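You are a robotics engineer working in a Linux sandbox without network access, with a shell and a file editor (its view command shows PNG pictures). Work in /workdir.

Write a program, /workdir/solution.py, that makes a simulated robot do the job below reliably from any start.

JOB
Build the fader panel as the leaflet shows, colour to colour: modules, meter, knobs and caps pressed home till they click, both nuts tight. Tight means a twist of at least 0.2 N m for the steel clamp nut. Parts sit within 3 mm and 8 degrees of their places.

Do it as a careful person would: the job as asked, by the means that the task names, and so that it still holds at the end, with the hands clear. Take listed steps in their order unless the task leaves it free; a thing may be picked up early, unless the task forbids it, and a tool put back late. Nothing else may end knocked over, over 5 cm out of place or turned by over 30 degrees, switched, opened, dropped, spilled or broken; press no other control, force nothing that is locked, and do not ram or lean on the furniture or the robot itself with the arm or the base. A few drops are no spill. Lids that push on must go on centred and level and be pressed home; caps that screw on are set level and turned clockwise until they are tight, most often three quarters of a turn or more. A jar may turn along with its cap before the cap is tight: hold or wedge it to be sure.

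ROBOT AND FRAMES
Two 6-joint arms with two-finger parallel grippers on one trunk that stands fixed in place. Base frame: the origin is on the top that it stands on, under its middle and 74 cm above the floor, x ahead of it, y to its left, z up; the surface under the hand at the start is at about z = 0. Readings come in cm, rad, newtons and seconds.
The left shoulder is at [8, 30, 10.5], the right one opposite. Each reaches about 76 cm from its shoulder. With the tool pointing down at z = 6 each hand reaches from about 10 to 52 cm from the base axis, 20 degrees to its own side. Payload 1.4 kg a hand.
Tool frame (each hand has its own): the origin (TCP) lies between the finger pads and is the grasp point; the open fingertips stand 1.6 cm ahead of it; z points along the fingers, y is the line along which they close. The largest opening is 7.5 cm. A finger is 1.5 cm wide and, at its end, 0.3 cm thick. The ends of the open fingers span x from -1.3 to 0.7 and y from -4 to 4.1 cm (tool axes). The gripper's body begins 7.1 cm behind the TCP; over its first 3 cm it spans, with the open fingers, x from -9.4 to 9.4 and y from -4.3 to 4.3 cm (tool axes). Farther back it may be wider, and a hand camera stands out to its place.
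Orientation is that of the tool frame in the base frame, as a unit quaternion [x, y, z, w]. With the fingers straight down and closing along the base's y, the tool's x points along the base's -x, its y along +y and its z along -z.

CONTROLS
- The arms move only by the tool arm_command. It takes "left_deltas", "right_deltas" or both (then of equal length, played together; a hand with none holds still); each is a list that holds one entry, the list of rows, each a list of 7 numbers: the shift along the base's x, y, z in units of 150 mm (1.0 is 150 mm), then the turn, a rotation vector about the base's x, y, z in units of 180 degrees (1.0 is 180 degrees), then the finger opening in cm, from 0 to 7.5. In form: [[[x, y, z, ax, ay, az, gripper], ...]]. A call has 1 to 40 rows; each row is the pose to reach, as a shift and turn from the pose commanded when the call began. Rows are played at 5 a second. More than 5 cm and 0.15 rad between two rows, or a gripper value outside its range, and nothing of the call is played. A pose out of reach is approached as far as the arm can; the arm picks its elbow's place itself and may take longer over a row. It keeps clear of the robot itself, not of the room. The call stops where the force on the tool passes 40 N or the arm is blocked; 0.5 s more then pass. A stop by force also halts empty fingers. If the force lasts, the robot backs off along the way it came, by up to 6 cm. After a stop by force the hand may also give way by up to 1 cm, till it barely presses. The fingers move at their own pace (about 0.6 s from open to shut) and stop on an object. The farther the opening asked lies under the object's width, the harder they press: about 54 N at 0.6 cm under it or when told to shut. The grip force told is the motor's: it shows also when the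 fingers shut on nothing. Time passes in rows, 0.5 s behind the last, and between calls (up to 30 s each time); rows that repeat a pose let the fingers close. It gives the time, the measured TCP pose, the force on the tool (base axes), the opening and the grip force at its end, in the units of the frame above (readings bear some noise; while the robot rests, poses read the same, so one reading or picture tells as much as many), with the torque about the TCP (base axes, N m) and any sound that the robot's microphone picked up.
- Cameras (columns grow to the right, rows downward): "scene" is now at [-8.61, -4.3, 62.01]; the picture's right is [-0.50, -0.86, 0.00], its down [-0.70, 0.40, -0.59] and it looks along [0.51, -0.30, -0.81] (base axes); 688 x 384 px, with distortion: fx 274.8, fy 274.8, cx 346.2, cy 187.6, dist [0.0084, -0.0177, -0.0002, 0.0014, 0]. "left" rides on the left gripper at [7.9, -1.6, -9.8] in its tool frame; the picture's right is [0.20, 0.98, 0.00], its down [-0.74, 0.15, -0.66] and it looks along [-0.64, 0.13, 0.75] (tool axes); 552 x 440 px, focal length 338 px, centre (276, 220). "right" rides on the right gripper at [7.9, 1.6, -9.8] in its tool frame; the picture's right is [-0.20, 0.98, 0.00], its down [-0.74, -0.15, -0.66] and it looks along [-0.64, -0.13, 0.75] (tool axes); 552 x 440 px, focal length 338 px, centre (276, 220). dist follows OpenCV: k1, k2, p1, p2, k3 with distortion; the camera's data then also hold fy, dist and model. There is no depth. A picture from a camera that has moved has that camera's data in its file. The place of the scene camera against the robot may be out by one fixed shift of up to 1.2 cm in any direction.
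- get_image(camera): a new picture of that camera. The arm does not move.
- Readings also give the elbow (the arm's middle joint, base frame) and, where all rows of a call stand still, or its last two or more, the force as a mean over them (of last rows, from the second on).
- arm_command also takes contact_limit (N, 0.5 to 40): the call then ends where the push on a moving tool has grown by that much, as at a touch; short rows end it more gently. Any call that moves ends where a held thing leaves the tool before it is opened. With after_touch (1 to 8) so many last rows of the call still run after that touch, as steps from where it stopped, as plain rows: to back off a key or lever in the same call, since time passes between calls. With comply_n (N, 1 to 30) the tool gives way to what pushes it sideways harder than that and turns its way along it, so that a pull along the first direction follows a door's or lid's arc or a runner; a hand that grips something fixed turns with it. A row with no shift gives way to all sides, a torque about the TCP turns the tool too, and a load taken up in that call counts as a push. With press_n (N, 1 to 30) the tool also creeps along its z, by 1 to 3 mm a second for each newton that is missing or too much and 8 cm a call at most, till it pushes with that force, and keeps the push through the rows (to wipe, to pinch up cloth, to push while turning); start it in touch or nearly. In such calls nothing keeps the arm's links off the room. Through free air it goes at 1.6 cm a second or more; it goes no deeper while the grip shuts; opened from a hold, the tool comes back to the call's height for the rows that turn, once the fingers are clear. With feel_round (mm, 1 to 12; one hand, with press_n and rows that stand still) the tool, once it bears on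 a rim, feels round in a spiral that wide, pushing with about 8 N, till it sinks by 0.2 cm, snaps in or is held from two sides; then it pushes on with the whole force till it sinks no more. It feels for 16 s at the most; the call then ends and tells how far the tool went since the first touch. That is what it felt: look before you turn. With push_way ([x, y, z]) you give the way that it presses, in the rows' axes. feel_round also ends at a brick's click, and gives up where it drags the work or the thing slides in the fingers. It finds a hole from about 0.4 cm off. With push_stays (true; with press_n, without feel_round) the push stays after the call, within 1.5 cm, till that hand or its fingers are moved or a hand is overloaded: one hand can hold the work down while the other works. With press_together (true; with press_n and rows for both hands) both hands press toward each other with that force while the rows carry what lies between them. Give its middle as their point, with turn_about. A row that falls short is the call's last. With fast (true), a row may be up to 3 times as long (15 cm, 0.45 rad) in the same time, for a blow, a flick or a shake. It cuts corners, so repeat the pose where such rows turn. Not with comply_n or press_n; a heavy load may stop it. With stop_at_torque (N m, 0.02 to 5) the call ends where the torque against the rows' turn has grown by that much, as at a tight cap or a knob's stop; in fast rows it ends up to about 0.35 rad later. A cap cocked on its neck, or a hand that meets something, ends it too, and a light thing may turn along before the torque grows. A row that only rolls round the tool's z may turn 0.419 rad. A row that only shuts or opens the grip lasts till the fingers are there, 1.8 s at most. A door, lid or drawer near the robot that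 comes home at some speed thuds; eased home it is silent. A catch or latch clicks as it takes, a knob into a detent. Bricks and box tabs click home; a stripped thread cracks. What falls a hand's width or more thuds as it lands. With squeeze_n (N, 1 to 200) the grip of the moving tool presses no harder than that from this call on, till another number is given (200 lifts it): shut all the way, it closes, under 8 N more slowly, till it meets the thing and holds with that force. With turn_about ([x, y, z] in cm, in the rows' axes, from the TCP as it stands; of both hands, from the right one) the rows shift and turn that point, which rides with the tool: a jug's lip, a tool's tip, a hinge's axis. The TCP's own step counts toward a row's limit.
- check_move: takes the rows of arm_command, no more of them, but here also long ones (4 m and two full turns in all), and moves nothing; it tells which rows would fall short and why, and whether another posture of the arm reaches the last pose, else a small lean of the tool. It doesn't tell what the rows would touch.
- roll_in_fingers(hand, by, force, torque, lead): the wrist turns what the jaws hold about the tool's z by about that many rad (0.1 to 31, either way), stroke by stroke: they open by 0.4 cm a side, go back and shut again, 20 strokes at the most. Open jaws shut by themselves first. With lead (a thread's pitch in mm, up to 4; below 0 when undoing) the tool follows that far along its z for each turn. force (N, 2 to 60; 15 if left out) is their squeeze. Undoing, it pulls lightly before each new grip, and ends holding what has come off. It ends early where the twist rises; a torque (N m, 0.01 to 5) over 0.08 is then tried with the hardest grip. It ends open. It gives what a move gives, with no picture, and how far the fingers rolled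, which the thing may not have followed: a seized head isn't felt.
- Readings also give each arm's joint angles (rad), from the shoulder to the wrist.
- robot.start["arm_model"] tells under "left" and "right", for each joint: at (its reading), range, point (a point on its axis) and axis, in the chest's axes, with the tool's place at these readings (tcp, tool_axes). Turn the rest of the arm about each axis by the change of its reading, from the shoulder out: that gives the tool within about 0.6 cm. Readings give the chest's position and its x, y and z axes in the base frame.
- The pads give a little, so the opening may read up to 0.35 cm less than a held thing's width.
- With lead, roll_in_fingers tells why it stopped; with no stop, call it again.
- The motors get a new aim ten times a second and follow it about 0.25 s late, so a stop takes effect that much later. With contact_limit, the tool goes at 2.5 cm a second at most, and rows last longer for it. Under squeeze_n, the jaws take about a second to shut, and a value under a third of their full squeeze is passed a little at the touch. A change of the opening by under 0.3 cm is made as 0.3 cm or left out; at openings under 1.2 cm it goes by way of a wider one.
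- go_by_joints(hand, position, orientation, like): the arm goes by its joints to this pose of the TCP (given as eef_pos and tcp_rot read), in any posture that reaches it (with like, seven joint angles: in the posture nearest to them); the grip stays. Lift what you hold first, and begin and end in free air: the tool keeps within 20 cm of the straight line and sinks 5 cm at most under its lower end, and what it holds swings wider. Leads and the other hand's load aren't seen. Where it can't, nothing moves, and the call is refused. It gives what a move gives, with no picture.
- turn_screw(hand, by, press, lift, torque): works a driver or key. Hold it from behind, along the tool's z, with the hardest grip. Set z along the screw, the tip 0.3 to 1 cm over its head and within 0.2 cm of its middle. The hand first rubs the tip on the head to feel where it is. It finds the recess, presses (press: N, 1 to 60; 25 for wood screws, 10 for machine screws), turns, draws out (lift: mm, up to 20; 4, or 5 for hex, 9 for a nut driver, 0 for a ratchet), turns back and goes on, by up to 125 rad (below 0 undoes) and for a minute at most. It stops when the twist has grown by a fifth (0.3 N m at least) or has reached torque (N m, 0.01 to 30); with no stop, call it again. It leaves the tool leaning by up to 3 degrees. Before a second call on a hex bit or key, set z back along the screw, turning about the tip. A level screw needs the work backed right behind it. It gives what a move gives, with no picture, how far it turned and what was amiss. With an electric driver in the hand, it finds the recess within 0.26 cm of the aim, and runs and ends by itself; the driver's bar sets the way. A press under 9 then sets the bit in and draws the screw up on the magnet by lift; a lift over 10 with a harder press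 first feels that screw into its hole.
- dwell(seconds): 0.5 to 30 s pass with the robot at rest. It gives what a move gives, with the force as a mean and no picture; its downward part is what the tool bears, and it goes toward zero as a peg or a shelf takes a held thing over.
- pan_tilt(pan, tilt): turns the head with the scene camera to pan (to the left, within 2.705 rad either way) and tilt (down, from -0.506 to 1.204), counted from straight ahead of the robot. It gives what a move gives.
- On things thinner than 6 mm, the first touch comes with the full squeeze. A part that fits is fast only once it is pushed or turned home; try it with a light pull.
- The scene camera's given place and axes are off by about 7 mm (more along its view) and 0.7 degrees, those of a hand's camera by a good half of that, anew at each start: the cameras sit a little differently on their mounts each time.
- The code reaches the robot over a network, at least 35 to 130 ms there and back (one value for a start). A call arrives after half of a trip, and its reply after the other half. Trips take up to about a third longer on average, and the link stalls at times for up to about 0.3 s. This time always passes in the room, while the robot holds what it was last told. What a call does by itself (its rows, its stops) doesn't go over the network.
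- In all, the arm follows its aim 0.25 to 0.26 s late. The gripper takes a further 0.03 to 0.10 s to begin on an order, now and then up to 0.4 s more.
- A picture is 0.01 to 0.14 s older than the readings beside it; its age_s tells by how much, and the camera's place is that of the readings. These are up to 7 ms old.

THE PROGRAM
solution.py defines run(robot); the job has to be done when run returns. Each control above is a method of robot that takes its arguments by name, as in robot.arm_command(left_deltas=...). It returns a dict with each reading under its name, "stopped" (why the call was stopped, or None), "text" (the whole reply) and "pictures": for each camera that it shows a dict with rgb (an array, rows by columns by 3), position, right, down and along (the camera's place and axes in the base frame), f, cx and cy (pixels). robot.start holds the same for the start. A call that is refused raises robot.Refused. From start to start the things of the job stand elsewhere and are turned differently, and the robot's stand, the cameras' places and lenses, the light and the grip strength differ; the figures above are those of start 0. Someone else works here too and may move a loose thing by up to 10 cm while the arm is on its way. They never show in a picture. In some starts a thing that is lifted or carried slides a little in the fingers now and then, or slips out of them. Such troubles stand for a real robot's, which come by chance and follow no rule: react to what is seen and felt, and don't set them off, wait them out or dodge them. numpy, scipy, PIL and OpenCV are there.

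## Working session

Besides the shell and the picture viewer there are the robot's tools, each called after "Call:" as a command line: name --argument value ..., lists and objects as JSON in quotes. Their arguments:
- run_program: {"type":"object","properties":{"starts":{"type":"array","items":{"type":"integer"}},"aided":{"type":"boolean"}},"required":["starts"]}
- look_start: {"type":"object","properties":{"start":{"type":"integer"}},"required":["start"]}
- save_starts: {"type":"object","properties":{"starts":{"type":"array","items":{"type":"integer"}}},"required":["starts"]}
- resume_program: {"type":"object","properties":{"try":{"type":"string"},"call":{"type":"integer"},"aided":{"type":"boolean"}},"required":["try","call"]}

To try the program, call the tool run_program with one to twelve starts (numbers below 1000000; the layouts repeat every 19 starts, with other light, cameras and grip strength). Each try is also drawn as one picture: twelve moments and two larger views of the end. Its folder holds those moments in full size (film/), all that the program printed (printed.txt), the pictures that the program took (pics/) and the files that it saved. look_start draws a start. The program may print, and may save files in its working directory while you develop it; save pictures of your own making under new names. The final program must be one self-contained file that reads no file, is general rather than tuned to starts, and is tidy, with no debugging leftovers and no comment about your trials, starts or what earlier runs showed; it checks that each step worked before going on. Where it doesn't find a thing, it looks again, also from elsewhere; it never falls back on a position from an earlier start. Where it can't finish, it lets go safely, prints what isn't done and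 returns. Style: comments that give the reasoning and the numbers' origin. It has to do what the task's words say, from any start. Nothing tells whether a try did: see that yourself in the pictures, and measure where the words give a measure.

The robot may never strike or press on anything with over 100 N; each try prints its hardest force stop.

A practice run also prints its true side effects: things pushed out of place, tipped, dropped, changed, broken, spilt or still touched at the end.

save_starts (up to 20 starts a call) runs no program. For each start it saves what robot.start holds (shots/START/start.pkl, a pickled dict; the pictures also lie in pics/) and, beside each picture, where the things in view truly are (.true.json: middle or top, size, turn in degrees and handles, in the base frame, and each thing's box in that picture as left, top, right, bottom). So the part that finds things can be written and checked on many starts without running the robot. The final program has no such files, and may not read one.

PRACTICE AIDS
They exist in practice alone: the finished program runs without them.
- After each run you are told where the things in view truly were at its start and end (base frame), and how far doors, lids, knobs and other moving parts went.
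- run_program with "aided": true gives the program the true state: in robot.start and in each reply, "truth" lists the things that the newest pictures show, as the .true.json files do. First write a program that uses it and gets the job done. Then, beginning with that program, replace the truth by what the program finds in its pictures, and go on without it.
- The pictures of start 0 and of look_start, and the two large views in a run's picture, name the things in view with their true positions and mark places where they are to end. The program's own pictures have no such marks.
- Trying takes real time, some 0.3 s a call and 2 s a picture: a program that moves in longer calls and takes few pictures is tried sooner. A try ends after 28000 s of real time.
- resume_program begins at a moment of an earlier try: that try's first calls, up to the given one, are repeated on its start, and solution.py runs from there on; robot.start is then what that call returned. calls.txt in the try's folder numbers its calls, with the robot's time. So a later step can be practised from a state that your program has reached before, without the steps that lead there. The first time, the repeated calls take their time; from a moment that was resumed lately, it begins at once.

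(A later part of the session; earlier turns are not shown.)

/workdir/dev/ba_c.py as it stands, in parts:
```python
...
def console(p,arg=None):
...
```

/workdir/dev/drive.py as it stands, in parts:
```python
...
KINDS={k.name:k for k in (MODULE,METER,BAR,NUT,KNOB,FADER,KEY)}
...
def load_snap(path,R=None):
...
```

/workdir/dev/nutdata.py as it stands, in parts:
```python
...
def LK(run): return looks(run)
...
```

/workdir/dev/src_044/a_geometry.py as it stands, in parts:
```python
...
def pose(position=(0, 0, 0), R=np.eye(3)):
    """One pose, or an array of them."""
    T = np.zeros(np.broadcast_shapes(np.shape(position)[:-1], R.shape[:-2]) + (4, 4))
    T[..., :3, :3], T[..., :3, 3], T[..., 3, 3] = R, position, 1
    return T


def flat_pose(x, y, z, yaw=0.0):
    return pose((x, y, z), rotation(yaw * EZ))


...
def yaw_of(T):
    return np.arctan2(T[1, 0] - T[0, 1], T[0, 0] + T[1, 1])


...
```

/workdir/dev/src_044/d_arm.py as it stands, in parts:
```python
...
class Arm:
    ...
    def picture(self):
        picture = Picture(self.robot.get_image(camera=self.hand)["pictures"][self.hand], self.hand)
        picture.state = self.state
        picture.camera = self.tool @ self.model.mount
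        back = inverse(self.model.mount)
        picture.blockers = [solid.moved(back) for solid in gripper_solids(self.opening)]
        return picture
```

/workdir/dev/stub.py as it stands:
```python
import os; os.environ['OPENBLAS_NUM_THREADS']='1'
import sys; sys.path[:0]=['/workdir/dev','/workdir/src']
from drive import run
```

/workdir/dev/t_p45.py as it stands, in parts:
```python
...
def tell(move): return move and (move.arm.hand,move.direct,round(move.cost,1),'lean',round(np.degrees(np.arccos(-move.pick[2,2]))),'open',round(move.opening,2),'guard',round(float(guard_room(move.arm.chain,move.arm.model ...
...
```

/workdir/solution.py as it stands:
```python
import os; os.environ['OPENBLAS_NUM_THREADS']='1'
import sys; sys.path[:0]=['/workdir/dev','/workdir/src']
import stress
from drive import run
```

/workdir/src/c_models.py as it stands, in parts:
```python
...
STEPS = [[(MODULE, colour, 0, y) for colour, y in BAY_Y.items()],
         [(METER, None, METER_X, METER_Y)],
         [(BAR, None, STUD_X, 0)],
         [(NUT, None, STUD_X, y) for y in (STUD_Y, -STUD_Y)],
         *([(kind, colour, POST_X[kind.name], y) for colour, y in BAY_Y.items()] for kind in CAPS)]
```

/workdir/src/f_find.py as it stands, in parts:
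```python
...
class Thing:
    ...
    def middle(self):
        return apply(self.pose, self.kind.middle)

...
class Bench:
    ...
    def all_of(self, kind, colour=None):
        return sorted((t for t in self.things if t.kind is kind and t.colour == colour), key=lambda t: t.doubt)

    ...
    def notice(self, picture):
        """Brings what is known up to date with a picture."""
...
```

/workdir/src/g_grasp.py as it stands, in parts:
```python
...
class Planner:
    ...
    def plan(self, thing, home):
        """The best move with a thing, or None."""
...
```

```bash
cd /workdir/dev; cat > t_p47.py <<'E'
from t_p45 import *
from nutdata import LK,picture
import time
def case(RUN,snap,a,b,kind,colour):
    kind=KINDS[kind]; job=load_snap(f'/workdir/runs/{RUN}/snap_{snap}.pkl'); B=job.bench; job.planner.failed=[]
    part=[p for st in STEPS for p in st if p[0] is kind and p[1]==colour][0]; home=B.console@flat_pose(part[2],part[3],kind.seat)
    B.things=[t for t in B.things if not(t.kind is kind and t.colour==colour)]; L=LK(RUN)
    for n in sorted(L):
        if a<=n<=b and not L[n]['load']:
            B.missed=None if B.all_of(kind,colour) else (kind,colour,home)
            B.notice(picture(RUN,n,L[n]))
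            for t in B.all_of(kind,colour):
                t0=time.time(); print(n,t.middle.round(1),'tilt',round(np.degrees(np.arccos(np.clip(t.pose[2,2],-1,1)))),'yaw',round(np.degrees(yaw_of(t.pose))),round(t.doubt,2),tell(job.planner.plan(t,home)),'%.1fs'%(time.time()-t0))
case('044_start1',394,356,394,'clamp bar',None)
case('044_start10',325,163,200,'module','yellow')
E
python t_p47.py; cat ../src/c_models.py
```

```text
374 [ 38.1 -13.    5.5] tilt 21 yaw -51 0.17 ('right', True, 4.5, 'lean', 10, 'open', 3.6, 'guard', 12.97) 0.0s
377 [ 38.  -13.2   5.3] tilt 17 yaw -51 0.15 ('right', True, 2.9, 'lean', 12, 'open', 3.6, 'guard', 13.06) 0.0s
380 [ 37.7 -13.3   5.3] tilt 18 yaw -50 0.12 ('right', True, 3.0, 'lean', 13, 'open', 3.6, 'guard', 13.05) 0.0s
382 [ 37.6 -13.2   5.2] tilt 18 yaw -50 0.11 ('right', True, 3.4, 'lean', 13, 'open', 3.1, 'guard', 13.08) 0.0s
385 [ 37.8 -13.4   5.3] tilt 17 yaw -49 0.07 ('right', True, 2.9, 'lean', 11, 'open', 3.6, 'guard', 13.14) 0.0s
388 [ 37.8 -13.4   5.4] tilt 17 yaw -49 0.03 ('right', True, 2.9, 'lean', 11, 'open', 3.6, 'guard', 13.11) 0.0s
391 [ 37.9 -13.4   5.6] tilt 17 yaw -50 0.11 ('right', True, 2.9, 'lean', 11, 'open', 3.6, 'guard', 13.0) 0.0s
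394 [ 37.8 -13.3   5.3] tilt 18 yaw -50 0.16 ('right', True, 3.0, 'lean', 13, 'open', 3.6, 'guard', 13.02) 0.0s
from b_vision import *

# ---------------------------------------------------------------------------
# The things of the job. Sizes are triangulated from hand camera pictures.
# Each frame has its origin in the middle of the thing's underside, z up.
# ---------------------------------------------------------------------------

COLOURS = ("red", "yellow", "blue", "green")  # the bays, from left (+y) to right
MAT = 1.0  # top of the parts board over the table
DECK = 4.37  # top of the console over the table
BAY_FLOOR = 1.95
MODULE_SEAT = 2.055  # a module hangs by its face plate, just clear of the floor
BAY_Y = {colour: (1.5 - i) * 4.2 for i, colour in enumerate(COLOURS)}
PLATE = 2.68  # top of a module's face plate
POST_X = {"knob": 5.3, "fader cap": -2.59, "keycap": -6.72}
STUD_X, STUD_Y, STUD_TOP = 8.3, 9.7, 7.12
METER_X, METER_Y = -2.0, -13.3


def console_shape():
    """Origin on the table under the middle of the four bays; the studs are towards +x."""
    s = Shape(0.5)
    s.box(-10.19, 10.19, -17.19, 11.19, MAT, DECK)
    s.solids = [box_solid((x0, -17.19, MAT), (x1, 11.19, DECK)) for x0, x1 in ((-10.19, -7.57), (7.57, 10.19))]
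    walls = [11.19]
    for colour, y in BAY_Y.items():
        s.pocket(-7.57, 7.57, y - 1.87, y + 1.87, DECK)
        s.patch(-1.02, 5.02, y - 0.42, y + 0.42, BAY_FLOOR, "yellow", weight=0.5)
        s.patch(-9.97, -8.85, y - 1.71, y + 1.71, DECK, colour)
        walls += [y + 1.87, y - 1.87]
    walls.append(-17.19)
    s.solids += [box_solid((-10.19, a, MAT), (10.19, b, DECK)) for a, b in zip(walls[1::2], walls[::2])]
    s.pocket(METER_X - 3.37, METER_X + 3.37, METER_Y - 2.37, METER_Y + 2.37, DECK)
    for side in (1, -1):
        s.shaft(STUD_X, side * STUD_Y, DECK, STUD_TOP - 0.2, 0.295, weight=0.5)
    return s


def leaflet_shape():
    """The side edges of the leaflet, which is 42 cm wide and leans back by 25 degrees behind the board."""
    s, R = Shape(0.7), rotation(25 * DEG * EY)
    for side in (1, -1):
        foot = np.array([22.5, side * 21, 0])
        s.line(foot + 1.5 * R[:, 2], foot + 27 * R[:, 2], -R[:, 0], side * EY)
    return s


def module_shape(colour):
    s = Shape(0.4)
    s.box(-8.58, 8.58, -2.035, 2.035, PLATE - 0.31, PLATE, colour="light", edges="tb")
    s.box(-7.45, 7.45, -1.78, 1.78, 0, PLATE - 0.31, edges="sb", weight=0.5)
    s.box(0.65, 2.56, -1.27, 1.27, PLATE, 4.11, colour=colour)
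    x = POST_X["fader cap"]
    s.patch(x - 2.57, x + 2.57, -0.16, 0.16, PLATE, "dark")
    s.step = 0.25
    s.box(x - 0.7, x + 0.7, -0.405, 0.405, PLATE, 2.73, colour="dark", edges="tb")
    s.box(x - 0.375, x + 0.375, -0.145, 0.145, 2.73, 3.57, edges="t", weight=0.3)
    x = POST_X["keycap"]
    s.box(x - 0.712, x + 0.712, -0.712, 0.712, PLATE, 2.73, colour="dark", edges="tb")
    s.box(x - 0.241, x + 0.241, -0.241, 0.241, 2.73, 3.425, colour=colour, edges="ts")
    x = POST_X["knob"]
    s.ring(x, 0, 2.87, 0.56, weight=0.5)
    s.shaft(x, 0, 2.87, 3.7, 0.295, weight=0.3)
    return s


def meter_shape(colour=None):
    s = Shape(0.4)
    s.box(-3.6, 3.6, -2.58, 2.58, 1.91, 3.49, round_by=0.19)
    s.box(-3.26, 3.26, -2.26, 2.26, 0, 1.91, edges="sb")
    s.patch(-0.9, 2.89, -2.207, 2.207, 3.49, "light")
    s.step = 0.2
    s.disc(-2.1, 0, 3.49, 0.36, "light")
    return s


def bar_shape(colour=None):
    s = Shape(0.5)
    s.box(-1.0, 1.0, -10.79, 10.79, 0, 0.88)
    s.step = 0.2
    for side in (1, -1):
        s.disc(0, side * STUD_Y, 0.88, 0.34, "dark")
    return s


def gripper_solids(opening):
    """What the hand camera sees of fingers and gripper, in the tool's frame."""
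    tip = [(0.78, -0.08, 1.45), (0.78, 0.3, 1.45), (-0.55, -0.08, 1.4), (-0.55, 0.3, 1.4)]
    knee = [(0.78, 0.76, -1.38), (0.78, 0.05, -1.38), (-2.9, 0.05, -1.38), (-1, 0.76, -1.38)]
    base = [(0.78, 2.45, -5), (0.78, 2.45, -7), (0.78, 0.25, -7), (-7, 0.25, -6), (-7, 0.25, -7), (-3, 2.45, -7)]
    solids = [box_solid((-5, -7, -9), (0.85, 7, -6.4))]
    for side in (1, -1):
        solids += [Solid((np.array(part) + (0, opening / 2, 0)) * (1, side, 1)) for part in (tip + knee, knee + base)]
    return solids


def finger_shape(hand, opening):
    """The edges of the fingers that the hand camera sees clearly; it sits off to one side."""
    s = Shape(0.25)
    near = 1 if hand == "right" else -1
    for side in (1, -1):
        out = side * EY

        def edge(a, b, face1, face2):
            a, b = ((np.array(p) + (0, opening / 2, 0)) * (1, side, 1) for p in (a, b))
            s.line(a, b, unit(face1), unit(face2))

        edge((0.73, 0.277, 1.4), (0.73, 0.735, -1.38), EX, out + 0.2 * EZ - 0.4 * EX)
        edge((0.73, 0.735, -1.38), (0.73, 2.3, -5.09), EX, out + 0.5 * EZ - 0.4 * EX)
        if side != near or opening > 4:
            edge((-0.54, -0.056, 1.4), (-5.2, 0.23, -4), -out, EZ - EX)
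            edge((0.73, -0.056, 1.4), (-0.54, -0.056, 1.4), -out, EZ)
        elif opening < 2.2:
            edge((0.73, -0.056, 1.4), (0.73, 0.28, -5.2), EX, -out)
    return s


def knob_shape(colour):
    s = Shape(0.2)
    s.shaft(0, 0, 0.88, 1.55, 0.793, colour)
    s.shaft(0, 0, 0.02, 0.88, 0.79)
    s.ring(0, 0, 1.55, 0.793, outline=colour)
    s.ring(0, 0, 0.02, 0.79, up=-EZ)
    s.disc(0, 0, 0, 0.31, None, up=-EZ, weight=0.2)
    point, along, out = s.round_points(0, 0, 0.88, 0.793)
    s.add(point, along, out, out, EZ, crease=colour, weight=3)
    return s


def fader_shape(colour):
    s = Shape(0.2)
    s.box(-1.191, 1.191, -0.684, 0.684, 0.01, 1.28, colour=colour)
    s.patch(-0.1, 0.1, -0.656, 0.656, 1.32, "light")
    s.patch(-0.41, 0.41, -0.175, 0.175, 0, "dark", -EZ)
    return s


def key_shape(colour):
    s = Shape(0.2)
    s.box(-0.931, 0.931, -0.931, 0.931, 0.02, 1.065, colour=colour)
    s.patch(-0.559, 0.559, -0.559, 0.559, 1.115, "light")
    s.patch(-0.27, 0.27, -0.27, 0.27, 0, "dark", -EZ)
    return s


def nut_shape(colour=None):
    """A knurled head on a collar. Its faces mirror the room, but the chamfer is lighter than both."""
    s = Shape(0.22)
    s.shaft(0, 0, 0.36, 1.146, 1.27, weight=0.5)
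    s.shaft(0, 0, 0, 0.36, 0.75, weight=0.3)
    s.solids.append(Solid(s.solids[0].corners * (0.95, 0.95, 1) + 0.154 * EZ))
    for face, rim, up in ((1.3, 1.146, EZ), (0.36, 0.45, -EZ)):
        s.ring(0, 0, face, 1.22, up, weight=2, crease="dark", side=up)
        point, along, out = s.round_points(0, 0, rim, 1.255)
        s.add(point, along, out, out, -up, crease="dark", weight=2, side=up)
        # Seen from the other side, this end lies in the nut's shadow.
        s.ring(0, 0, face, 1.255, up, weight=0.5, side=-up)
    s.ring(0, 0, 0, 0.75, -EZ, weight=0.5, side=EZ)
    s.ring(0, 0, 0, 0.72, -EZ, weight=1.5, side=-EZ)
    s.disc(0, 0, 1.3, 0.318, None)
    s.disc(0, 0, 0, 0.318, None, up=-EZ)
    return s


def nut_outline():
    """What shows of a nut however it lies and whatever it mirrors: the knurls' stripes, its rims and its hole."""
    s = Shape(0.3)
    for z in (0.65, 1.0):
        point, along, out = s.round_points(0, 0, z, 1.26)
        s.add(point, EZ, out, out, along, weight=1.5)
    s.ring(0, 0, 1.27, 1.25, weight=1.5)
    s.ring(0, 0, 0.38, 1.25, -EZ, weight=1.5)
    s.ring(0, 0, 0, 0.74, -EZ, weight=0.8, side=-EZ)
    s.disc(0, 0, 1.3, 0.318, None)
    s.disc(0, 0, 0, 0.318, None, up=-EZ)
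    return s


class Kind:
    """A sort of part.

    mark    its point that is easy to spot in a picture
    turns   in how many ways, round its z, it is the same; round ones get 24
    rests   its other ways of lying on a level, as turns from upright
    grips   (middle, closing direction, width) for the fingers
    bite    how far past that middle the fingertips may go
    seat    its height over the table when it is home
    brim    the height at which it meets its recess or post
    foot    half the length and width of what has to fit there
    play    how far off that may be set down
    """

    def __init__(self, name, shape_of, mark, turns, rests, grips, bite, seat, brim, foot, play):
        self.name, self.mark, self.turns = name, np.array(mark, float), turns
        self.shapes = {colour: shape_of(colour) for colour in COLOURS + (None,)}
        self.corners = np.concatenate([s.corners for s in self.shapes[None].solids])
        self.middle = (self.corners.min(axis=0) + self.corners.max(axis=0)) / 2
        self.small = bool(np.ptp(self.corners, axis=0).max() < 3)
        self.limit = 0.55 if self.small else 0.4  # of the doubt with which it is still taken for found
        self.rests = [np.eye(3)] + [rotation(v) for v in rests]
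        self.grips = [(np.array(p, float), axis, width) for p, axis, width in grips]
        self.bite, self.seat, self.brim, self.play = bite, seat, brim, play
        self.feet = np.array([(x, y, 0) for x in (foot[0], -foot[0]) for y in (foot[1], -foot[1])], float)
        # Points all over it, for tests of clearance.
        points = np.r_[self.corners, self.shapes[None].point]
        self.points = points[np.unique(np.rint(points / 0.9), axis=0, return_index=True)[1]]
        self.spins = np.array([turn(2 * np.pi * k / turns * EZ) for k in range(turns)])

    def plain(self, T):
        """Of the like poses of a round part, the one with y level."""
        if self.turns < 24:
            return T
        z = T[:3, 2]
        y = unit(np.cross(EZ, z) if abs(z[2]) < 0.99 else np.cross(z, EX))
        R = np.c_[np.cross(y, z), y, z]
        return pose(apply(T, self.middle) - R @ self.middle, R)


def round_grips(z, width):
    return [((0, 0, z), rotation(k * np.pi / 12 * EZ) @ EY, width) for k in range(12)]


SIDE_X, SIDE_Y, OVER = np.pi / 2 * EX, np.pi / 2 * EY, np.pi * EY
PANEL = MODULE_SEAT + PLATE
MODULE = Kind("module", module_shape, (1.6, 0, 3.7), 1, [1.47 * EX, -1.47 * EX],
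              [((1.6, 0, 3.45), EY, 2.55), ((1.6, 0, 3.45), EX, 1.92)],
              0.5, MODULE_SEAT, DECK, (7.45, 1.78), 0.1)
METER = Kind("meter", meter_shape, (1.0, 0, 3.49), 1, [], [((0, 0, 2.7), EY, 5.16)],
             0.5, 2.52, DECK, (3.26, 2.26), 0.1)
BAR = Kind("clamp bar", bar_shape, (0, STUD_Y, 0.88), 2, [],
           [((0, y, 0.44), EX, 2.0) for y in (0, 1.5, -1.5)], 0.25, PANEL, STUD_TOP, (0, STUD_Y), 0.07)
NUT = Kind("nut", nut_shape, (0, 0, 1.3), 24, [SIDE_Y, OVER],
           round_grips(0.8, 2.52) + [((0, 0, 0.65), EZ, 1.3)], 0.9, PANEL + 0.88, STUD_TOP, (0, 0), 0.07)
KNOB = Kind("knob", knob_shape, (0, 0, 1.22), 24, [SIDE_Y, OVER],
            round_grips(0.83, 1.6) + [((0, 0, 0.83), EZ, 1.66)], 0.9, 4.98, 5.82, (0, 0), 0.06)
FADER = Kind("fader cap", fader_shape, (0, 0, 0.65), 2, [SIDE_X, SIDE_Y, OVER],
             [((0, 0, 0.65), axis, width) for axis, width in ((EY, 1.4), (EX, 2.4), (EZ, 1.3))],
             0.9, 4.92, 5.65, (0.6, 0.3), 0.08)
KEY = Kind("keycap", key_shape, (0, 0, 0.55), 4, [SIDE_Y, OVER],
           [((0, 0, 0.55), axis, width) for axis, width in ((EY, 1.9), (EX, 1.9), (EZ, 1.1))],
           0.9, 4.94, 5.5, (0.4, 0.4), 0.055)
CAPS = (KNOB, FADER, KEY)
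NUT_OVER = pose(1.66 * EZ, rotation(OVER))  # turns a nut over and leaves its head where it is
CONSOLE = console_shape()

# (kind, colour, x, y in the console's frame), step by step as the leaflet shows them.
STEPS = [[(MODULE, colour, 0, y) for colour, y in BAY_Y.items()],
         [(METER, None, METER_X, METER_Y)],
         [(BAR, None, STUD_X, 0)],
         [(NUT, None, STUD_X, y) for y in (STUD_Y, -STUD_Y)],
         *([(kind, colour, POST_X[kind.name], y) for colour, y in BAY_Y.items()] for kind in CAPS)]
```

```bash
cd /workdir; cp dev/stub.py solution.py; cp -r src dev/src_045; df -h /workdir | tail -1; free -m
```

```text
/dev/vda        252G  5.3G   76G   7% /
               total        used        free      shared  buff/cache   available
Mem:            3984         363        3379          13         491        3621
Swap:              0           0           0
```

Call:
run_program --starts '[47,48,49,50,51,52,53,55]'

```text
start 47: the program ran to its end; ended at 1677 s after 1239 calls; force stops 0; side effects: none; picture: runs/045_start47/film.png
truly, at the start (base frame, cm): module clamp bar middle [46.5, -13.5, 2.3], turned -90.0 degrees; red channel module middle [29.5, -36.5, 3.1], turned -90.0 degrees; red gain knob middle [20.6, -49.5, 1.9], turned 82.0 degrees; red fader cap middle [11.7, 8.0, 0.7], turned 168.0 degrees; red square keycap middle [41.5, 24.8, 1.0], turned -103.0 degrees; yellow channel module middle [29.5, -44.5, 3.1], turned -90.0 degrees; yellow gain knob middle [40.7, 13.0, 1.9], turned -96.0 degrees; yellow fader cap middle [43.9, -43.0, 1.7], turned 82.0 degrees; yellow square keycap middle [49.8, -54.5, 1.6], turned -76.0 degrees; blue channel module middle [29.5, 11.5, 3.1], turned -90.0 degrees; blue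 gain knob middle [22.3, -56.0, 1.9], turned -52.0 degrees; blue fader cap middle [49.9, -24.9, 1.7], turned 24.0 degrees; blue square keycap middle [49.1, 29.5, 0.6], turned 33.0 degrees; green channel module middle [29.5, 3.5, 3.1], turned -90.0 degrees; green gain knob middle [50.1, 7.6, 1.9], turned 168.0 degrees; green square keycap middle [17.8, 6.5, 1.2], turned 126.0 degrees
truly, at the end (base frame, cm): module clamp bar middle [38.3, -13.5, 5.2], turned 89.0 degrees; red channel module middle [30.0, -7.2, 4.1], turned -90.0 degrees; red gain knob middle [35.3, -7.2, 5.8], turned 128.0 degrees; red fader cap middle [27.4, -7.2, 5.6], turned 90.0 degrees; red square keycap middle [23.3, -7.2, 5.5], turned 1.0 degrees; yellow channel module middle [30.0, -11.4, 4.1], turned -90.0 degrees; yellow gain knob middle [35.3, -11.4, 5.8], turned 69.0 degrees; yellow fader cap middle [27.4, -11.4, 5.6], turned 91.0 degrees; yellow square keycap middle [23.3, -11.4, 5.5], turned 1.0 degrees; blue channel module middle [30.0, -15.6, 4.1], turned -90.0 degrees; blue gain knob middle [35.3, -15.6, 5.8], turned -52.0 degrees; blue fader cap middle [27.4, -15.6, 5.6], turned 90.0 degrees; blue square keycap middle [23.3, -15.6, 5.5], turned -90.0 degrees; green channel module middle [30.0, -19.8, 4.1], turned -90.0 degrees; green gain knob middle [35.3, -19.8, 5.8], turned 71.0 degrees; green fader cap middle [27.4, -19.8, 5.6], turned -89.0 degrees
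UNDONE []

start 48: the program ran to its end; ended at 1711 s after 1258 calls; force stops 0; side effects: none; picture: runs/045_start48/film.png
truly, at the start (base frame, cm): module clamp bar middle [41.5, -8.5, 2.3], turned -90.0 degrees; red channel module middle [24.5, -31.5, 3.1], turned -90.0 degrees; red gain knob middle [12.2, -47.8, 0.8], turned -89.0 degrees; red fader cap middle [-0.5, 15.4, 0.7], turned 64.0 degrees; red square keycap middle [31.4, 21.0, 1.6], turned -71.0 degrees; yellow channel module middle [24.5, -39.5, 3.1], turned -90.0 degrees; yellow gain knob middle [35.5, 34.1, 0.9], turned 21.0 degrees; yellow fader cap middle [36.3, -34.4, 1.7], turned 139.0 degrees; yellow square keycap middle [47.0, -49.2, 1.0], turned -113.0 degrees; blue channel module middle [24.5, 16.5, 3.1], turned -90.0 degrees; blue gain knob middle [11.7, -17.7, 0.9], turned 96.0 degrees; blue fader cap middle [44.2, -33.3, 1.7], turned 80.0 degrees; blue square keycap middle [29.8, 35.0, 0.6], turned 61.0 degrees; green channel module middle [24.5, 8.5, 3.1], turned -90.0 degrees; green gain knob middle [41.1, 14.5, 1.9], turned 158.0 degrees; green fader cap middle [39.8, -48.2, 1.7], turned 57.0 degrees
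truly, at the end (base frame, cm): module clamp bar middle [33.3, -8.5, 5.2], turned -90.0 degrees; red channel module middle [25.0, -2.2, 4.1], turned -90.0 degrees; red gain knob middle [30.3, -2.2, 5.8], turned -86.0 degrees; red fader cap middle [22.4, -2.2, 5.6], turned -89.0 degrees; red square keycap middle [18.3, -2.2, 5.5], turned 89.0 degrees; yellow channel module middle [25.0, -6.4, 4.1], turned -90.0 degrees; yellow gain knob middle [30.3, -6.4, 5.8], turned 21.0 degrees; yellow fader cap middle [22.4, -6.4, 5.6], turned 90.0 degrees; yellow square keycap middle [18.3, -6.4, 5.5], turned 89.0 degrees; blue channel module middle [25.0, -10.6, 4.1], turned -90.0 degrees; blue gain knob middle [30.3, -10.6, 5.8], turned 92.0 degrees; blue fader cap middle [22.4, -10.6, 5.6], turned 90.0 degrees; blue square keycap middle [18.3, -10.6, 5.5], turned 0.0 degrees; green channel module middle [25.0, -14.8, 4.1], turned -90.0 degrees; green gain knob middle [30.3, -14.8, 5.8], turned -54.0 degrees; green fader cap middle [22.4, -14.8, 5.6], turned 90.0 degrees
UNDONE []

start 49: the program ran to its end; ended at 1738 s after 1325 calls; force stops 1, the hardest at 40 N; side effects: none; picture: runs/045_start49/film.png
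truly, at the start (base frame, cm): module clamp bar middle [46.5, 6.5, 2.3], turned -90.0 degrees; red channel module middle [29.5, -16.5, 3.1], turned -90.0 degrees; red gain knob middle [20.0, -31.7, 1.9], turned 125.0 degrees; red fader cap middle [17.1, 31.0, 0.7], turned 114.0 degrees; red square keycap middle [46.7, 24.1, 1.6], turned 83.0 degrees; yellow channel module middle [29.5, -24.5, 3.1], turned -90.0 degrees; yellow gain knob middle [46.4, 46.3, 0.9], turned 169.0 degrees; yellow fader cap middle [49.5, -31.0, 1.7], turned 80.0 degrees; yellow square keycap middle [42.1, -18.0, 1.6], turned -21.0 degrees; blue channel module middle [29.5, 31.5, 3.1], turned -90.0 degrees; blue gain knob middle [16.7, -14.4, 0.9], turned -31.0 degrees; blue fader cap middle [40.8, -36.2, 1.7], turned -146.0 degrees; blue square keycap middle [50.1, 36.8, 1.6], turned 156.0 degrees; green channel module middle [29.5, 23.5, 3.1], turned -90.0 degrees; green gain knob middle [51.4, 30.5, 0.8], turned -99.0 degrees; green fader cap middle [32.3, -35.1, 1.7], turned 118.0 degrees
truly, at the end (base frame, cm): module clamp bar middle [38.3, 6.6, 5.2], turned -90.0 degrees; red channel module middle [30.0, 12.8, 4.1], turned -90.0 degrees; red gain knob middle [35.3, 12.8, 5.8], turned 110.0 degrees; red fader cap middle [27.4, 12.8, 5.6], turned 89.0 degrees; red square keycap middle [23.3, 12.8, 5.5], turned 0.0 degrees; yellow channel module middle [30.0, 8.6, 4.1], turned -90.0 degrees; yellow gain knob middle [35.3, 8.6, 5.8], turned 169.0 degrees; yellow fader cap middle [27.4, 8.6, 5.6], turned 90.0 degrees; yellow square keycap middle [23.3, 8.6, 5.5], turned -1.0 degrees; blue channel module middle [30.0, 4.4, 4.1], turned -90.0 degrees; blue gain knob middle [35.3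, 4.4, 5.8], turned -14.0 degrees; blue fader cap middle [27.4, 4.4, 5.6], turned -90.0 degrees; blue square keycap middle [23.3, 4.4, 5.5], turned 89.0 degrees; green channel module middle [30.0, 0.2, 4.1], turned -90.0 degrees; green gain knob middle [35.3, 0.2, 5.8], turned -11.0 degrees; green fader cap middle [27.4, 0.2, 5.6], turned 90.0 degrees
UNDONE []

start 50: the program ran to its end; ended at 1364 s after 1033 calls; force stops 0; side effects: none; picture: runs/045_start50/film.png
truly, at the start (base frame, cm): module clamp bar middle [46.5, -23.5, 2.3], turned -90.0 degrees; red channel module middle [29.5, -46.5, 3.1], turned -90.0 degrees; red gain knob middle [16.1, -48.7, 0.9], turned 82.0 degrees; red fader cap middle [5.7, -10.4, 0.7], turned -46.0 degrees; red square keycap middle [39.3, 21.0, 0.6], turned -148.0 degrees; yellow channel module middle [35.0, -57.1, 3.1], turned 93.0 degrees; yellow gain knob middle [43.8, 11.6, 1.9], turned -97.0 degrees; yellow fader cap middle [41.9, -65.1, 1.7], turned 158.0 degrees; yellow square keycap middle [38.3, -65.8, 1.6], turned -36.0 degrees; blue channel module middle [29.5, 1.5, 3.1], turned -90.0 degrees; blue gain knob middle [27.8, -50.9, 1.9], turned -75.0 degrees; blue fader cap middle [49.9, -54.3, 1.7], turned 80.0 degrees; blue square keycap middle [39.1, 6.3, 1.6], turned 43.0 degrees; green channel module middle [29.5, -6.5, 3.1], turned -90.0 degrees; green gain knob middle [47.4, 1.1, 1.9], turned 0.0 degrees; green square keycap middle [10.5, 3.1, 0.6], turned -112.0 degrees
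truly, at the end (base frame, cm): module clamp bar middle [38.3, -23.4, 5.2], turned -90.0 degrees; red channel module middle [30.0, -17.2, 4.1], turned -90.0 degrees; red gain knob middle [35.3, -17.2, 5.8], turned 82.0 degrees; red fader cap middle [27.4, -17.2, 5.6], turned -89.0 degrees; red square keycap middle [23.3, -17.2, 5.5], turned 91.0 degrees; yellow channel module middle [30.0, -21.4, 4.1], turned -90.0 degrees; yellow gain knob middle [35.3, -21.4, 5.8], turned -73.0 degrees; yellow fader cap middle [27.4, -21.4, 5.6], turned 90.0 degrees; yellow square keycap middle [23.3, -21.4, 5.5], turned 1.0 degrees; blue channel module middle [30.0, -25.6, 4.1], turned -90.0 degrees; blue gain knob middle [35.3, -25.6, 5.8], turned -74.0 degrees; blue fader cap middle [27.4, -25.6, 5.6], turned 90.0 degrees; blue square keycap middle [23.3, -25.6, 5.5], turned 90.0 degrees; green channel module middle [30.0, -29.8, 4.1], turned -90.0 degrees; green gain knob middle [35.3, -29.8, 5.8], turned 0.0 degrees; green fader cap middle [27.4, -29.8, 5.6], turned -89.0 degrees
UNDONE []

start 51: the program ran to its end; ended at 1946 s after 1465 calls; force stops 0; side effects: none; picture: runs/045_start51/film.png
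truly, at the start (base frame, cm): module clamp bar middle [46.5, -13.5, 2.3], turned -90.0 degrees; red channel module middle [29.5, -36.5, 3.1], turned -90.0 degrees; red gain knob middle [16.7, -57.3, 0.9], turned -19.0 degrees; red fader cap middle [9.4, 15.9, 0.7], turned 71.0 degrees; red square keycap middle [47.8, 13.4, 1.6], turned 8.0 degrees; yellow channel module middle [29.5, -44.5, 3.1], turned -90.0 degrees; yellow gain knob middle [41.1, 17.3, 1.9], turned -171.0 degrees; yellow fader cap middle [38.2, -58.3, 0.7], turned -74.0 degrees; yellow square keycap middle [51.5, -48.1, 1.0], turned 3.0 degrees; blue channel module middle [29.5, 11.5, 3.1], turned -90.0 degrees; blue fader cap middle [47.5, -45.6, 1.7], turned -92.0 degrees; blue square keycap middle [34.7, 25.0, 1.0], turned 163.0 degrees; green channel module middle [29.5, 3.5, 3.1], turned -90.0 degrees; green gain knob middle [43.5, 8.6, 1.9], turned -21.0 degrees; green fader cap middle [47.0, -52.6, 1.7], turned -94.0 degrees; green square keycap middle [8.8, 9.0, 0.6], turned 58.0 degrees
truly, at the end (base frame, cm): module clamp bar middle [38.3, -13.5, 5.2], turned -91.0 degrees; red channel module middle [30.0, -7.2, 4.1], turned -90.0 degrees; red gain knob middle [35.3, -7.2, 5.8], turned -20.0 degrees; red fader cap middle [27.4, -7.2, 5.6], turned -90.0 degrees; red square keycap middle [23.3, -7.2, 5.5], turned -91.0 degrees; yellow channel module middle [30.0, -11.4, 4.1], turned -90.0 degrees; yellow gain knob middle [35.3, -11.4, 5.8], turned 125.0 degrees; yellow fader cap middle [27.4, -11.4, 5.6], turned -91.0 degrees; yellow square keycap middle [23.3, -11.4, 5.5], turned 2.0 degrees; blue channel module middle [30.0, -15.6, 4.1], turned -90.0 degrees; blue gain knob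 middle [35.3, -15.6, 5.8], turned 71.0 degrees; blue fader cap middle [27.4, -15.6, 5.6], turned -90.0 degrees; blue square keycap middle [23.3, -15.6, 5.5], turned 90.0 degrees; green channel module middle [30.0, -19.8, 4.1], turned -90.0 degrees; green gain knob middle [35.3, -19.8, 5.8], turned -20.0 degrees; green fader cap middle [27.4, -19.8, 5.6], turned -90.0 degrees
UNDONE []

start 52: the program ran to its end; ended at 1843 s after 1401 calls; force stops 1, the hardest at 40 N; side effects: none; picture: runs/045_start52/film.png
truly, at the start (base frame, cm): module clamp bar middle [46.5, -13.5, 2.3], turned -90.0 degrees; red channel module middle [29.5, -36.5, 3.1], turned -90.0 degrees; red fader cap middle [7.3, 10.9, 0.7], turned -165.0 degrees; red square keycap middle [39.5, 22.9, 1.6], turned 164.0 degrees; yellow channel module middle [29.5, -44.5, 3.1], turned -90.0 degrees; yellow gain knob middle [47.3, 8.8, 1.9], turned 48.0 degrees; yellow fader cap middle [43.6, -48.4, 1.7], turned 149.0 degrees; yellow square keycap middle [46.6, -55.3, 1.6], turned -163.0 degrees; blue channel module middle [29.5, 11.5, 3.1], turned -90.0 degrees; blue gain knob middle [18.9, -51.5, 1.9], turned 44.0 degrees; blue fader cap middle [47.3, -43.1, 1.7], turned 121.0 degrees; blue square keycap middle [52.2, 8.3, 1.0], turned 85.0 degrees; green channel module middle [29.5, 3.5, 3.1], turned -90.0 degrees; green gain knob middle [45.3, 17.9, 1.9], turned -179.0 degrees; green square keycap middle [17.7, 14.8, 1.1], turned 125.0 degrees; needle meter middle [45.7, -30.5, 2.8], turned -90.0 degrees
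truly, at the end (base frame, cm): module clamp bar middle [38.3, -13.4, 5.2], turned -90.0 degrees; red channel module middle [30.0, -7.2, 4.1], turned -90.0 degrees; red gain knob middle [35.3, -7.2, 5.8], turned -41.0 degrees; red fader cap middle [27.4, -7.2, 5.6], turned 90.0 degrees; red square keycap middle [23.3, -7.2, 5.5], turned 180.0 degrees; yellow channel module middle [30.0, -11.4, 4.1], turned -90.0 degrees; yellow gain knob middle [35.3, -11.4, 5.8], turned -29.0 degrees; yellow fader cap middle [27.4, -11.4, 5.6], turned 90.0 degrees; yellow square keycap middle [23.3, -11.4, 5.5], turned -179.0 degrees; blue channel module middle [30.0, -15.6, 4.1], turned -90.0 degrees; blue gain knob middle [35.3, -15.6, 5.8], turned 43.0 degrees; blue fader cap middle [27.4, -15.6, 5.6], turned 90.0 degrees; blue square keycap middle [23.3, -15.6, 5.5], turned 91.0 degrees; green channel module middle [30.0, -19.8, 4.1], turned -90.0 degrees; green gain knob middle [35.3, -19.8, 5.8], turned 108.0 degrees; green fader cap middle [27.4, -19.8, 5.6], turned -90.0 degrees
UNDONE []

start 53: the program ran to its end; ended at 1636 s after 1243 calls; force stops 0; side effects: none; picture: runs/045_start53/film.png
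truly, at the start (base frame, cm): module clamp bar middle [46.5, -13.5, 2.3], turned -90.0 degrees; red channel module middle [29.5, -36.5, 3.1], turned -90.0 degrees; red fader cap middle [12.3, 17.2, 0.7], turned 114.0 degrees; red square keycap middle [36.0, 19.7, 1.6], turned 94.0 degrees; yellow channel module middle [29.5, -44.5, 3.1], turned -90.0 degrees; yellow gain knob middle [39.9, 23.2, 1.9], turned 3.0 degrees; yellow fader cap middle [52.2, -51.5, 0.7], turned 28.0 degrees; yellow square keycap middle [49.4, -47.2, 1.6], turned 166.0 degrees; blue channel module middle [29.5, 11.5, 3.1], turned -90.0 degrees; blue gain knob middle [13.6, -52.4, 0.9], turned 53.0 degrees; blue fader cap middle [39.4, -57.3, 1.3], turned -24.0 degrees; blue square keycap middle [34.9, 32.2, 0.6], turned 150.0 degrees; green channel module middle [29.5, 3.5, 3.1], turned -90.0 degrees; green gain knob middle [46.7, 16.4, 1.9], turned -42.0 degrees; green fader cap middle [47.7, -53.8, 1.7], turned -4.0 degrees; green square keycap middle [17.5, 6.9, 1.0], turned -175.0 degrees
truly, at the end (base frame, cm): module clamp bar middle [38.3, -13.5, 5.2], turned 90.0 degrees; red channel module middle [30.0, -7.2, 4.1], turned -90.0 degrees; red gain knob middle [35.3, -7.2, 5.8], turned 37.0 degrees; red fader cap middle [27.4, -7.2, 5.6], turned -89.0 degrees; red square keycap middle [23.3, -7.2, 5.5], turned 89.0 degrees; yellow channel module middle [30.0, -11.4, 4.1], turned -90.0 degrees; yellow gain knob middle [35.3, -11.4, 5.8], turned -87.0 degrees; yellow fader cap middle [27.4, -11.4, 5.6], turned 89.0 degrees; yellow square keycap middle [23.3, -11.4, 5.5], turned 180.0 degrees; blue channel module middle [30.0, -15.6, 4.1], turned -90.0 degrees; blue gain knob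 middle [35.3, -15.6, 5.8], turned 55.0 degrees; blue fader cap middle [27.4, -15.6, 5.6], turned 89.0 degrees; blue square keycap middle [23.3, -15.6, 5.5], turned -88.0 degrees; green channel module middle [30.0, -19.8, 4.1], turned -90.0 degrees; green gain knob middle [35.3, -19.8, 5.8], turned -178.0 degrees; green fader cap middle [27.4, -19.8, 5.6], turned 91.0 degrees
UNDONE []

start 55: the program ran to its end; ended at 1894 s after 1516 calls; force stops 0; side effects: none; picture: runs/045_start55/film.png
truly, at the start (base frame, cm): module clamp bar middle [46.5, -8.5, 2.3], turned -90.0 degrees; red channel module middle [29.5, -31.5, 3.1], turned -90.0 degrees; red gain knob middle [22.4, -50.6, 1.9], turned -32.0 degrees; red fader cap middle [7.9, 18.0, 0.7], turned -141.0 degrees; red square keycap middle [38.4, 30.0, 1.0], turned 69.0 degrees; yellow channel module middle [29.5, -39.5, 3.1], turned -90.0 degrees; yellow gain knob middle [44.2, 26.7, 1.9], turned 86.0 degrees; yellow fader cap middle [47.8, -30.8, 1.7], turned -54.0 degrees; yellow square keycap middle [48.7, -48.5, 1.6], turned -16.0 degrees; blue channel module middle [29.5, 16.5, 3.1], turned -90.0 degrees; blue fader cap middle [36.8, -45.8, 1.7], turned 58.0 degrees; blue square keycap middle [44.1, 16.6, 1.6], turned -121.0 degrees; green channel module middle [29.5, 8.5, 3.1], turned -90.0 degrees; green gain knob middle [36.5, 21.8, 1.9], turned -139.0 degrees; green square keycap middle [20.8, 22.0, 1.6], turned 68.0 degrees; needle meter middle [45.7, -25.5, 2.8], turned -90.0 degrees
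truly, at the end (base frame, cm): module clamp bar middle [38.3, -8.5, 5.2], turned -91.0 degrees; red channel module middle [30.0, -2.2, 4.1], turned -90.0 degrees; red gain knob middle [35.3, -2.2, 5.8], turned 58.0 degrees; red fader cap middle [27.4, -2.2, 5.6], turned -90.0 degrees; red square keycap middle [23.3, -2.2, 5.5], turned -180.0 degrees; yellow channel module middle [30.0, -6.4, 4.1], turned -90.0 degrees; yellow gain knob middle [35.3, -6.4, 5.8], turned -109.0 degrees; yellow fader cap middle [27.4, -6.4, 5.6], turned 89.0 degrees; yellow square keycap middle [23.3, -6.4, 5.5], turned 1.0 degrees; blue channel module middle [30.0, -10.6, 4.1], turned -90.0 degrees; blue gain knob middle [35.3, -10.6, 5.8], turned 134.0 degrees; blue fader cap middle [27.4, -10.6, 5.6], turned 90.0 degrees; blue square keycap middle [23.3, -10.6, 5.5], turned 0.0 degrees; green channel module middle [30.0, -14.8, 4.1], turned -90.0 degrees; green gain knob middle [35.3, -14.8, 5.8], turned -109.0 degrees; green fader cap middle [27.4, -14.8, 5.6], turned -90.0 degrees
UNDONE []
```

```bash
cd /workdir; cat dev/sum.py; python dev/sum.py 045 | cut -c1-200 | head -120
```

```text
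"""sum.py RUNPREFIX : one-paragraph summary of each try"""
import sys,glob,re
for d in sorted(glob.glob(f'/workdir/runs/{sys.argv[1]}*'),key=lambda d:int(d.split('start')[1])):
    try: L=open(d+'/dev.txt').read().split('\n')
    except OSError: continue
    n=lambda w: sum(w in l for l in L)
    print(d.split('/')[-1],'|',L[-2][:90],'| dips',n('## dip'),'confirm',n(' confirm'),'lay',n('lay down'),'aims',n('  aim'),'thud',n('thud'),'stops',n('stopped in row'),'short',n('out of reach'),'sweeps',n(' sweep'))
    if len(sys.argv)<3:
        part=''
        for l in L:
            if '=====' in l: part=l.split('=====')[1].split('cpu')[0]
            if 'TROUBLE' in l or 'STOPPED' in l or 'Error' in l: print('     ',l[:130],'<',part)
045_start47 | 1239 1677s UNDONE [] cpu 100 | dips 21 confirm 20 lay 3 aims 55 thud 0 stops 0 short 2 sweeps 0
      504 696s TROUBLE the fingers didn't get the nut as planned <  None nut 
      538 753s TROUBLE the fingers didn't get the nut as planned <  None nut 
045_start48 | 1258 1711s UNDONE [] cpu 108 | dips 24 confirm 20 lay 3 aims 54 thud 0 stops 0 short 0 sweeps 0
      1082 1459s TROUBLE the fingers didn't get the yellow keycap as planned <  yellow keycap 
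045_start49 | 1325 1738s UNDONE [] cpu 119 | dips 25 confirm 20 lay 5 aims 58 thud 0 stops 2 short 1 sweeps 0
      1041 1370s TROUBLE the red fader cap isn't seen in the fingers <  red fader cap 
      1071 1432s TROUBLE the left arm was stopped: stopped in row 3 (left hand): the force on the tool passed its limit at 40 N (the rea <  red fader cap 
045_start50 | 1033 1364s UNDONE [] cpu 61 | dips 20 confirm 20 lay 1 aims 52 thud 0 stops 0 short 0 sweeps 0
045_start51 | 1465 1946s UNDONE [] cpu 155 | dips 30 confirm 22 lay 6 aims 73 thud 0 stops 1 short 0 sweeps 0
      361 434s TROUBLE the nut has left the fingers <  None nut 
      642 831s TROUBLE the nut hasn't stayed in its place <  None nut 
045_start52 | 1401 1843s UNDONE [] cpu 141 | dips 30 confirm 20 lay 5 aims 92 thud 0 stops 4 short 0 sweeps 0
      1062 1371s TROUBLE the red fader cap doesn't go in <  red fader cap 
      1231 1581s TROUBLE the right arm was stopped: stopped in row 4 (right hand): the force on the tool passed its limit at 40 N (the r <  yellow keycap 
045_start53 | 1243 1636s UNDONE [] cpu 106 | dips 21 confirm 20 lay 3 aims 55 thud 0 stops 0 short 0 sweeps 0
      1075 1426s TROUBLE the fingers didn't get the green fader cap as planned <  green fader cap 
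045_start55 | 1516 1894s UNDONE [] cpu 104 | dips 39 confirm 20 lay 4 aims 95 thud 0 stops 0 short 4 sweeps 0
      1188 1429s TROUBLE the fingers didn't get the red fader cap as planned <  red fader cap 
```

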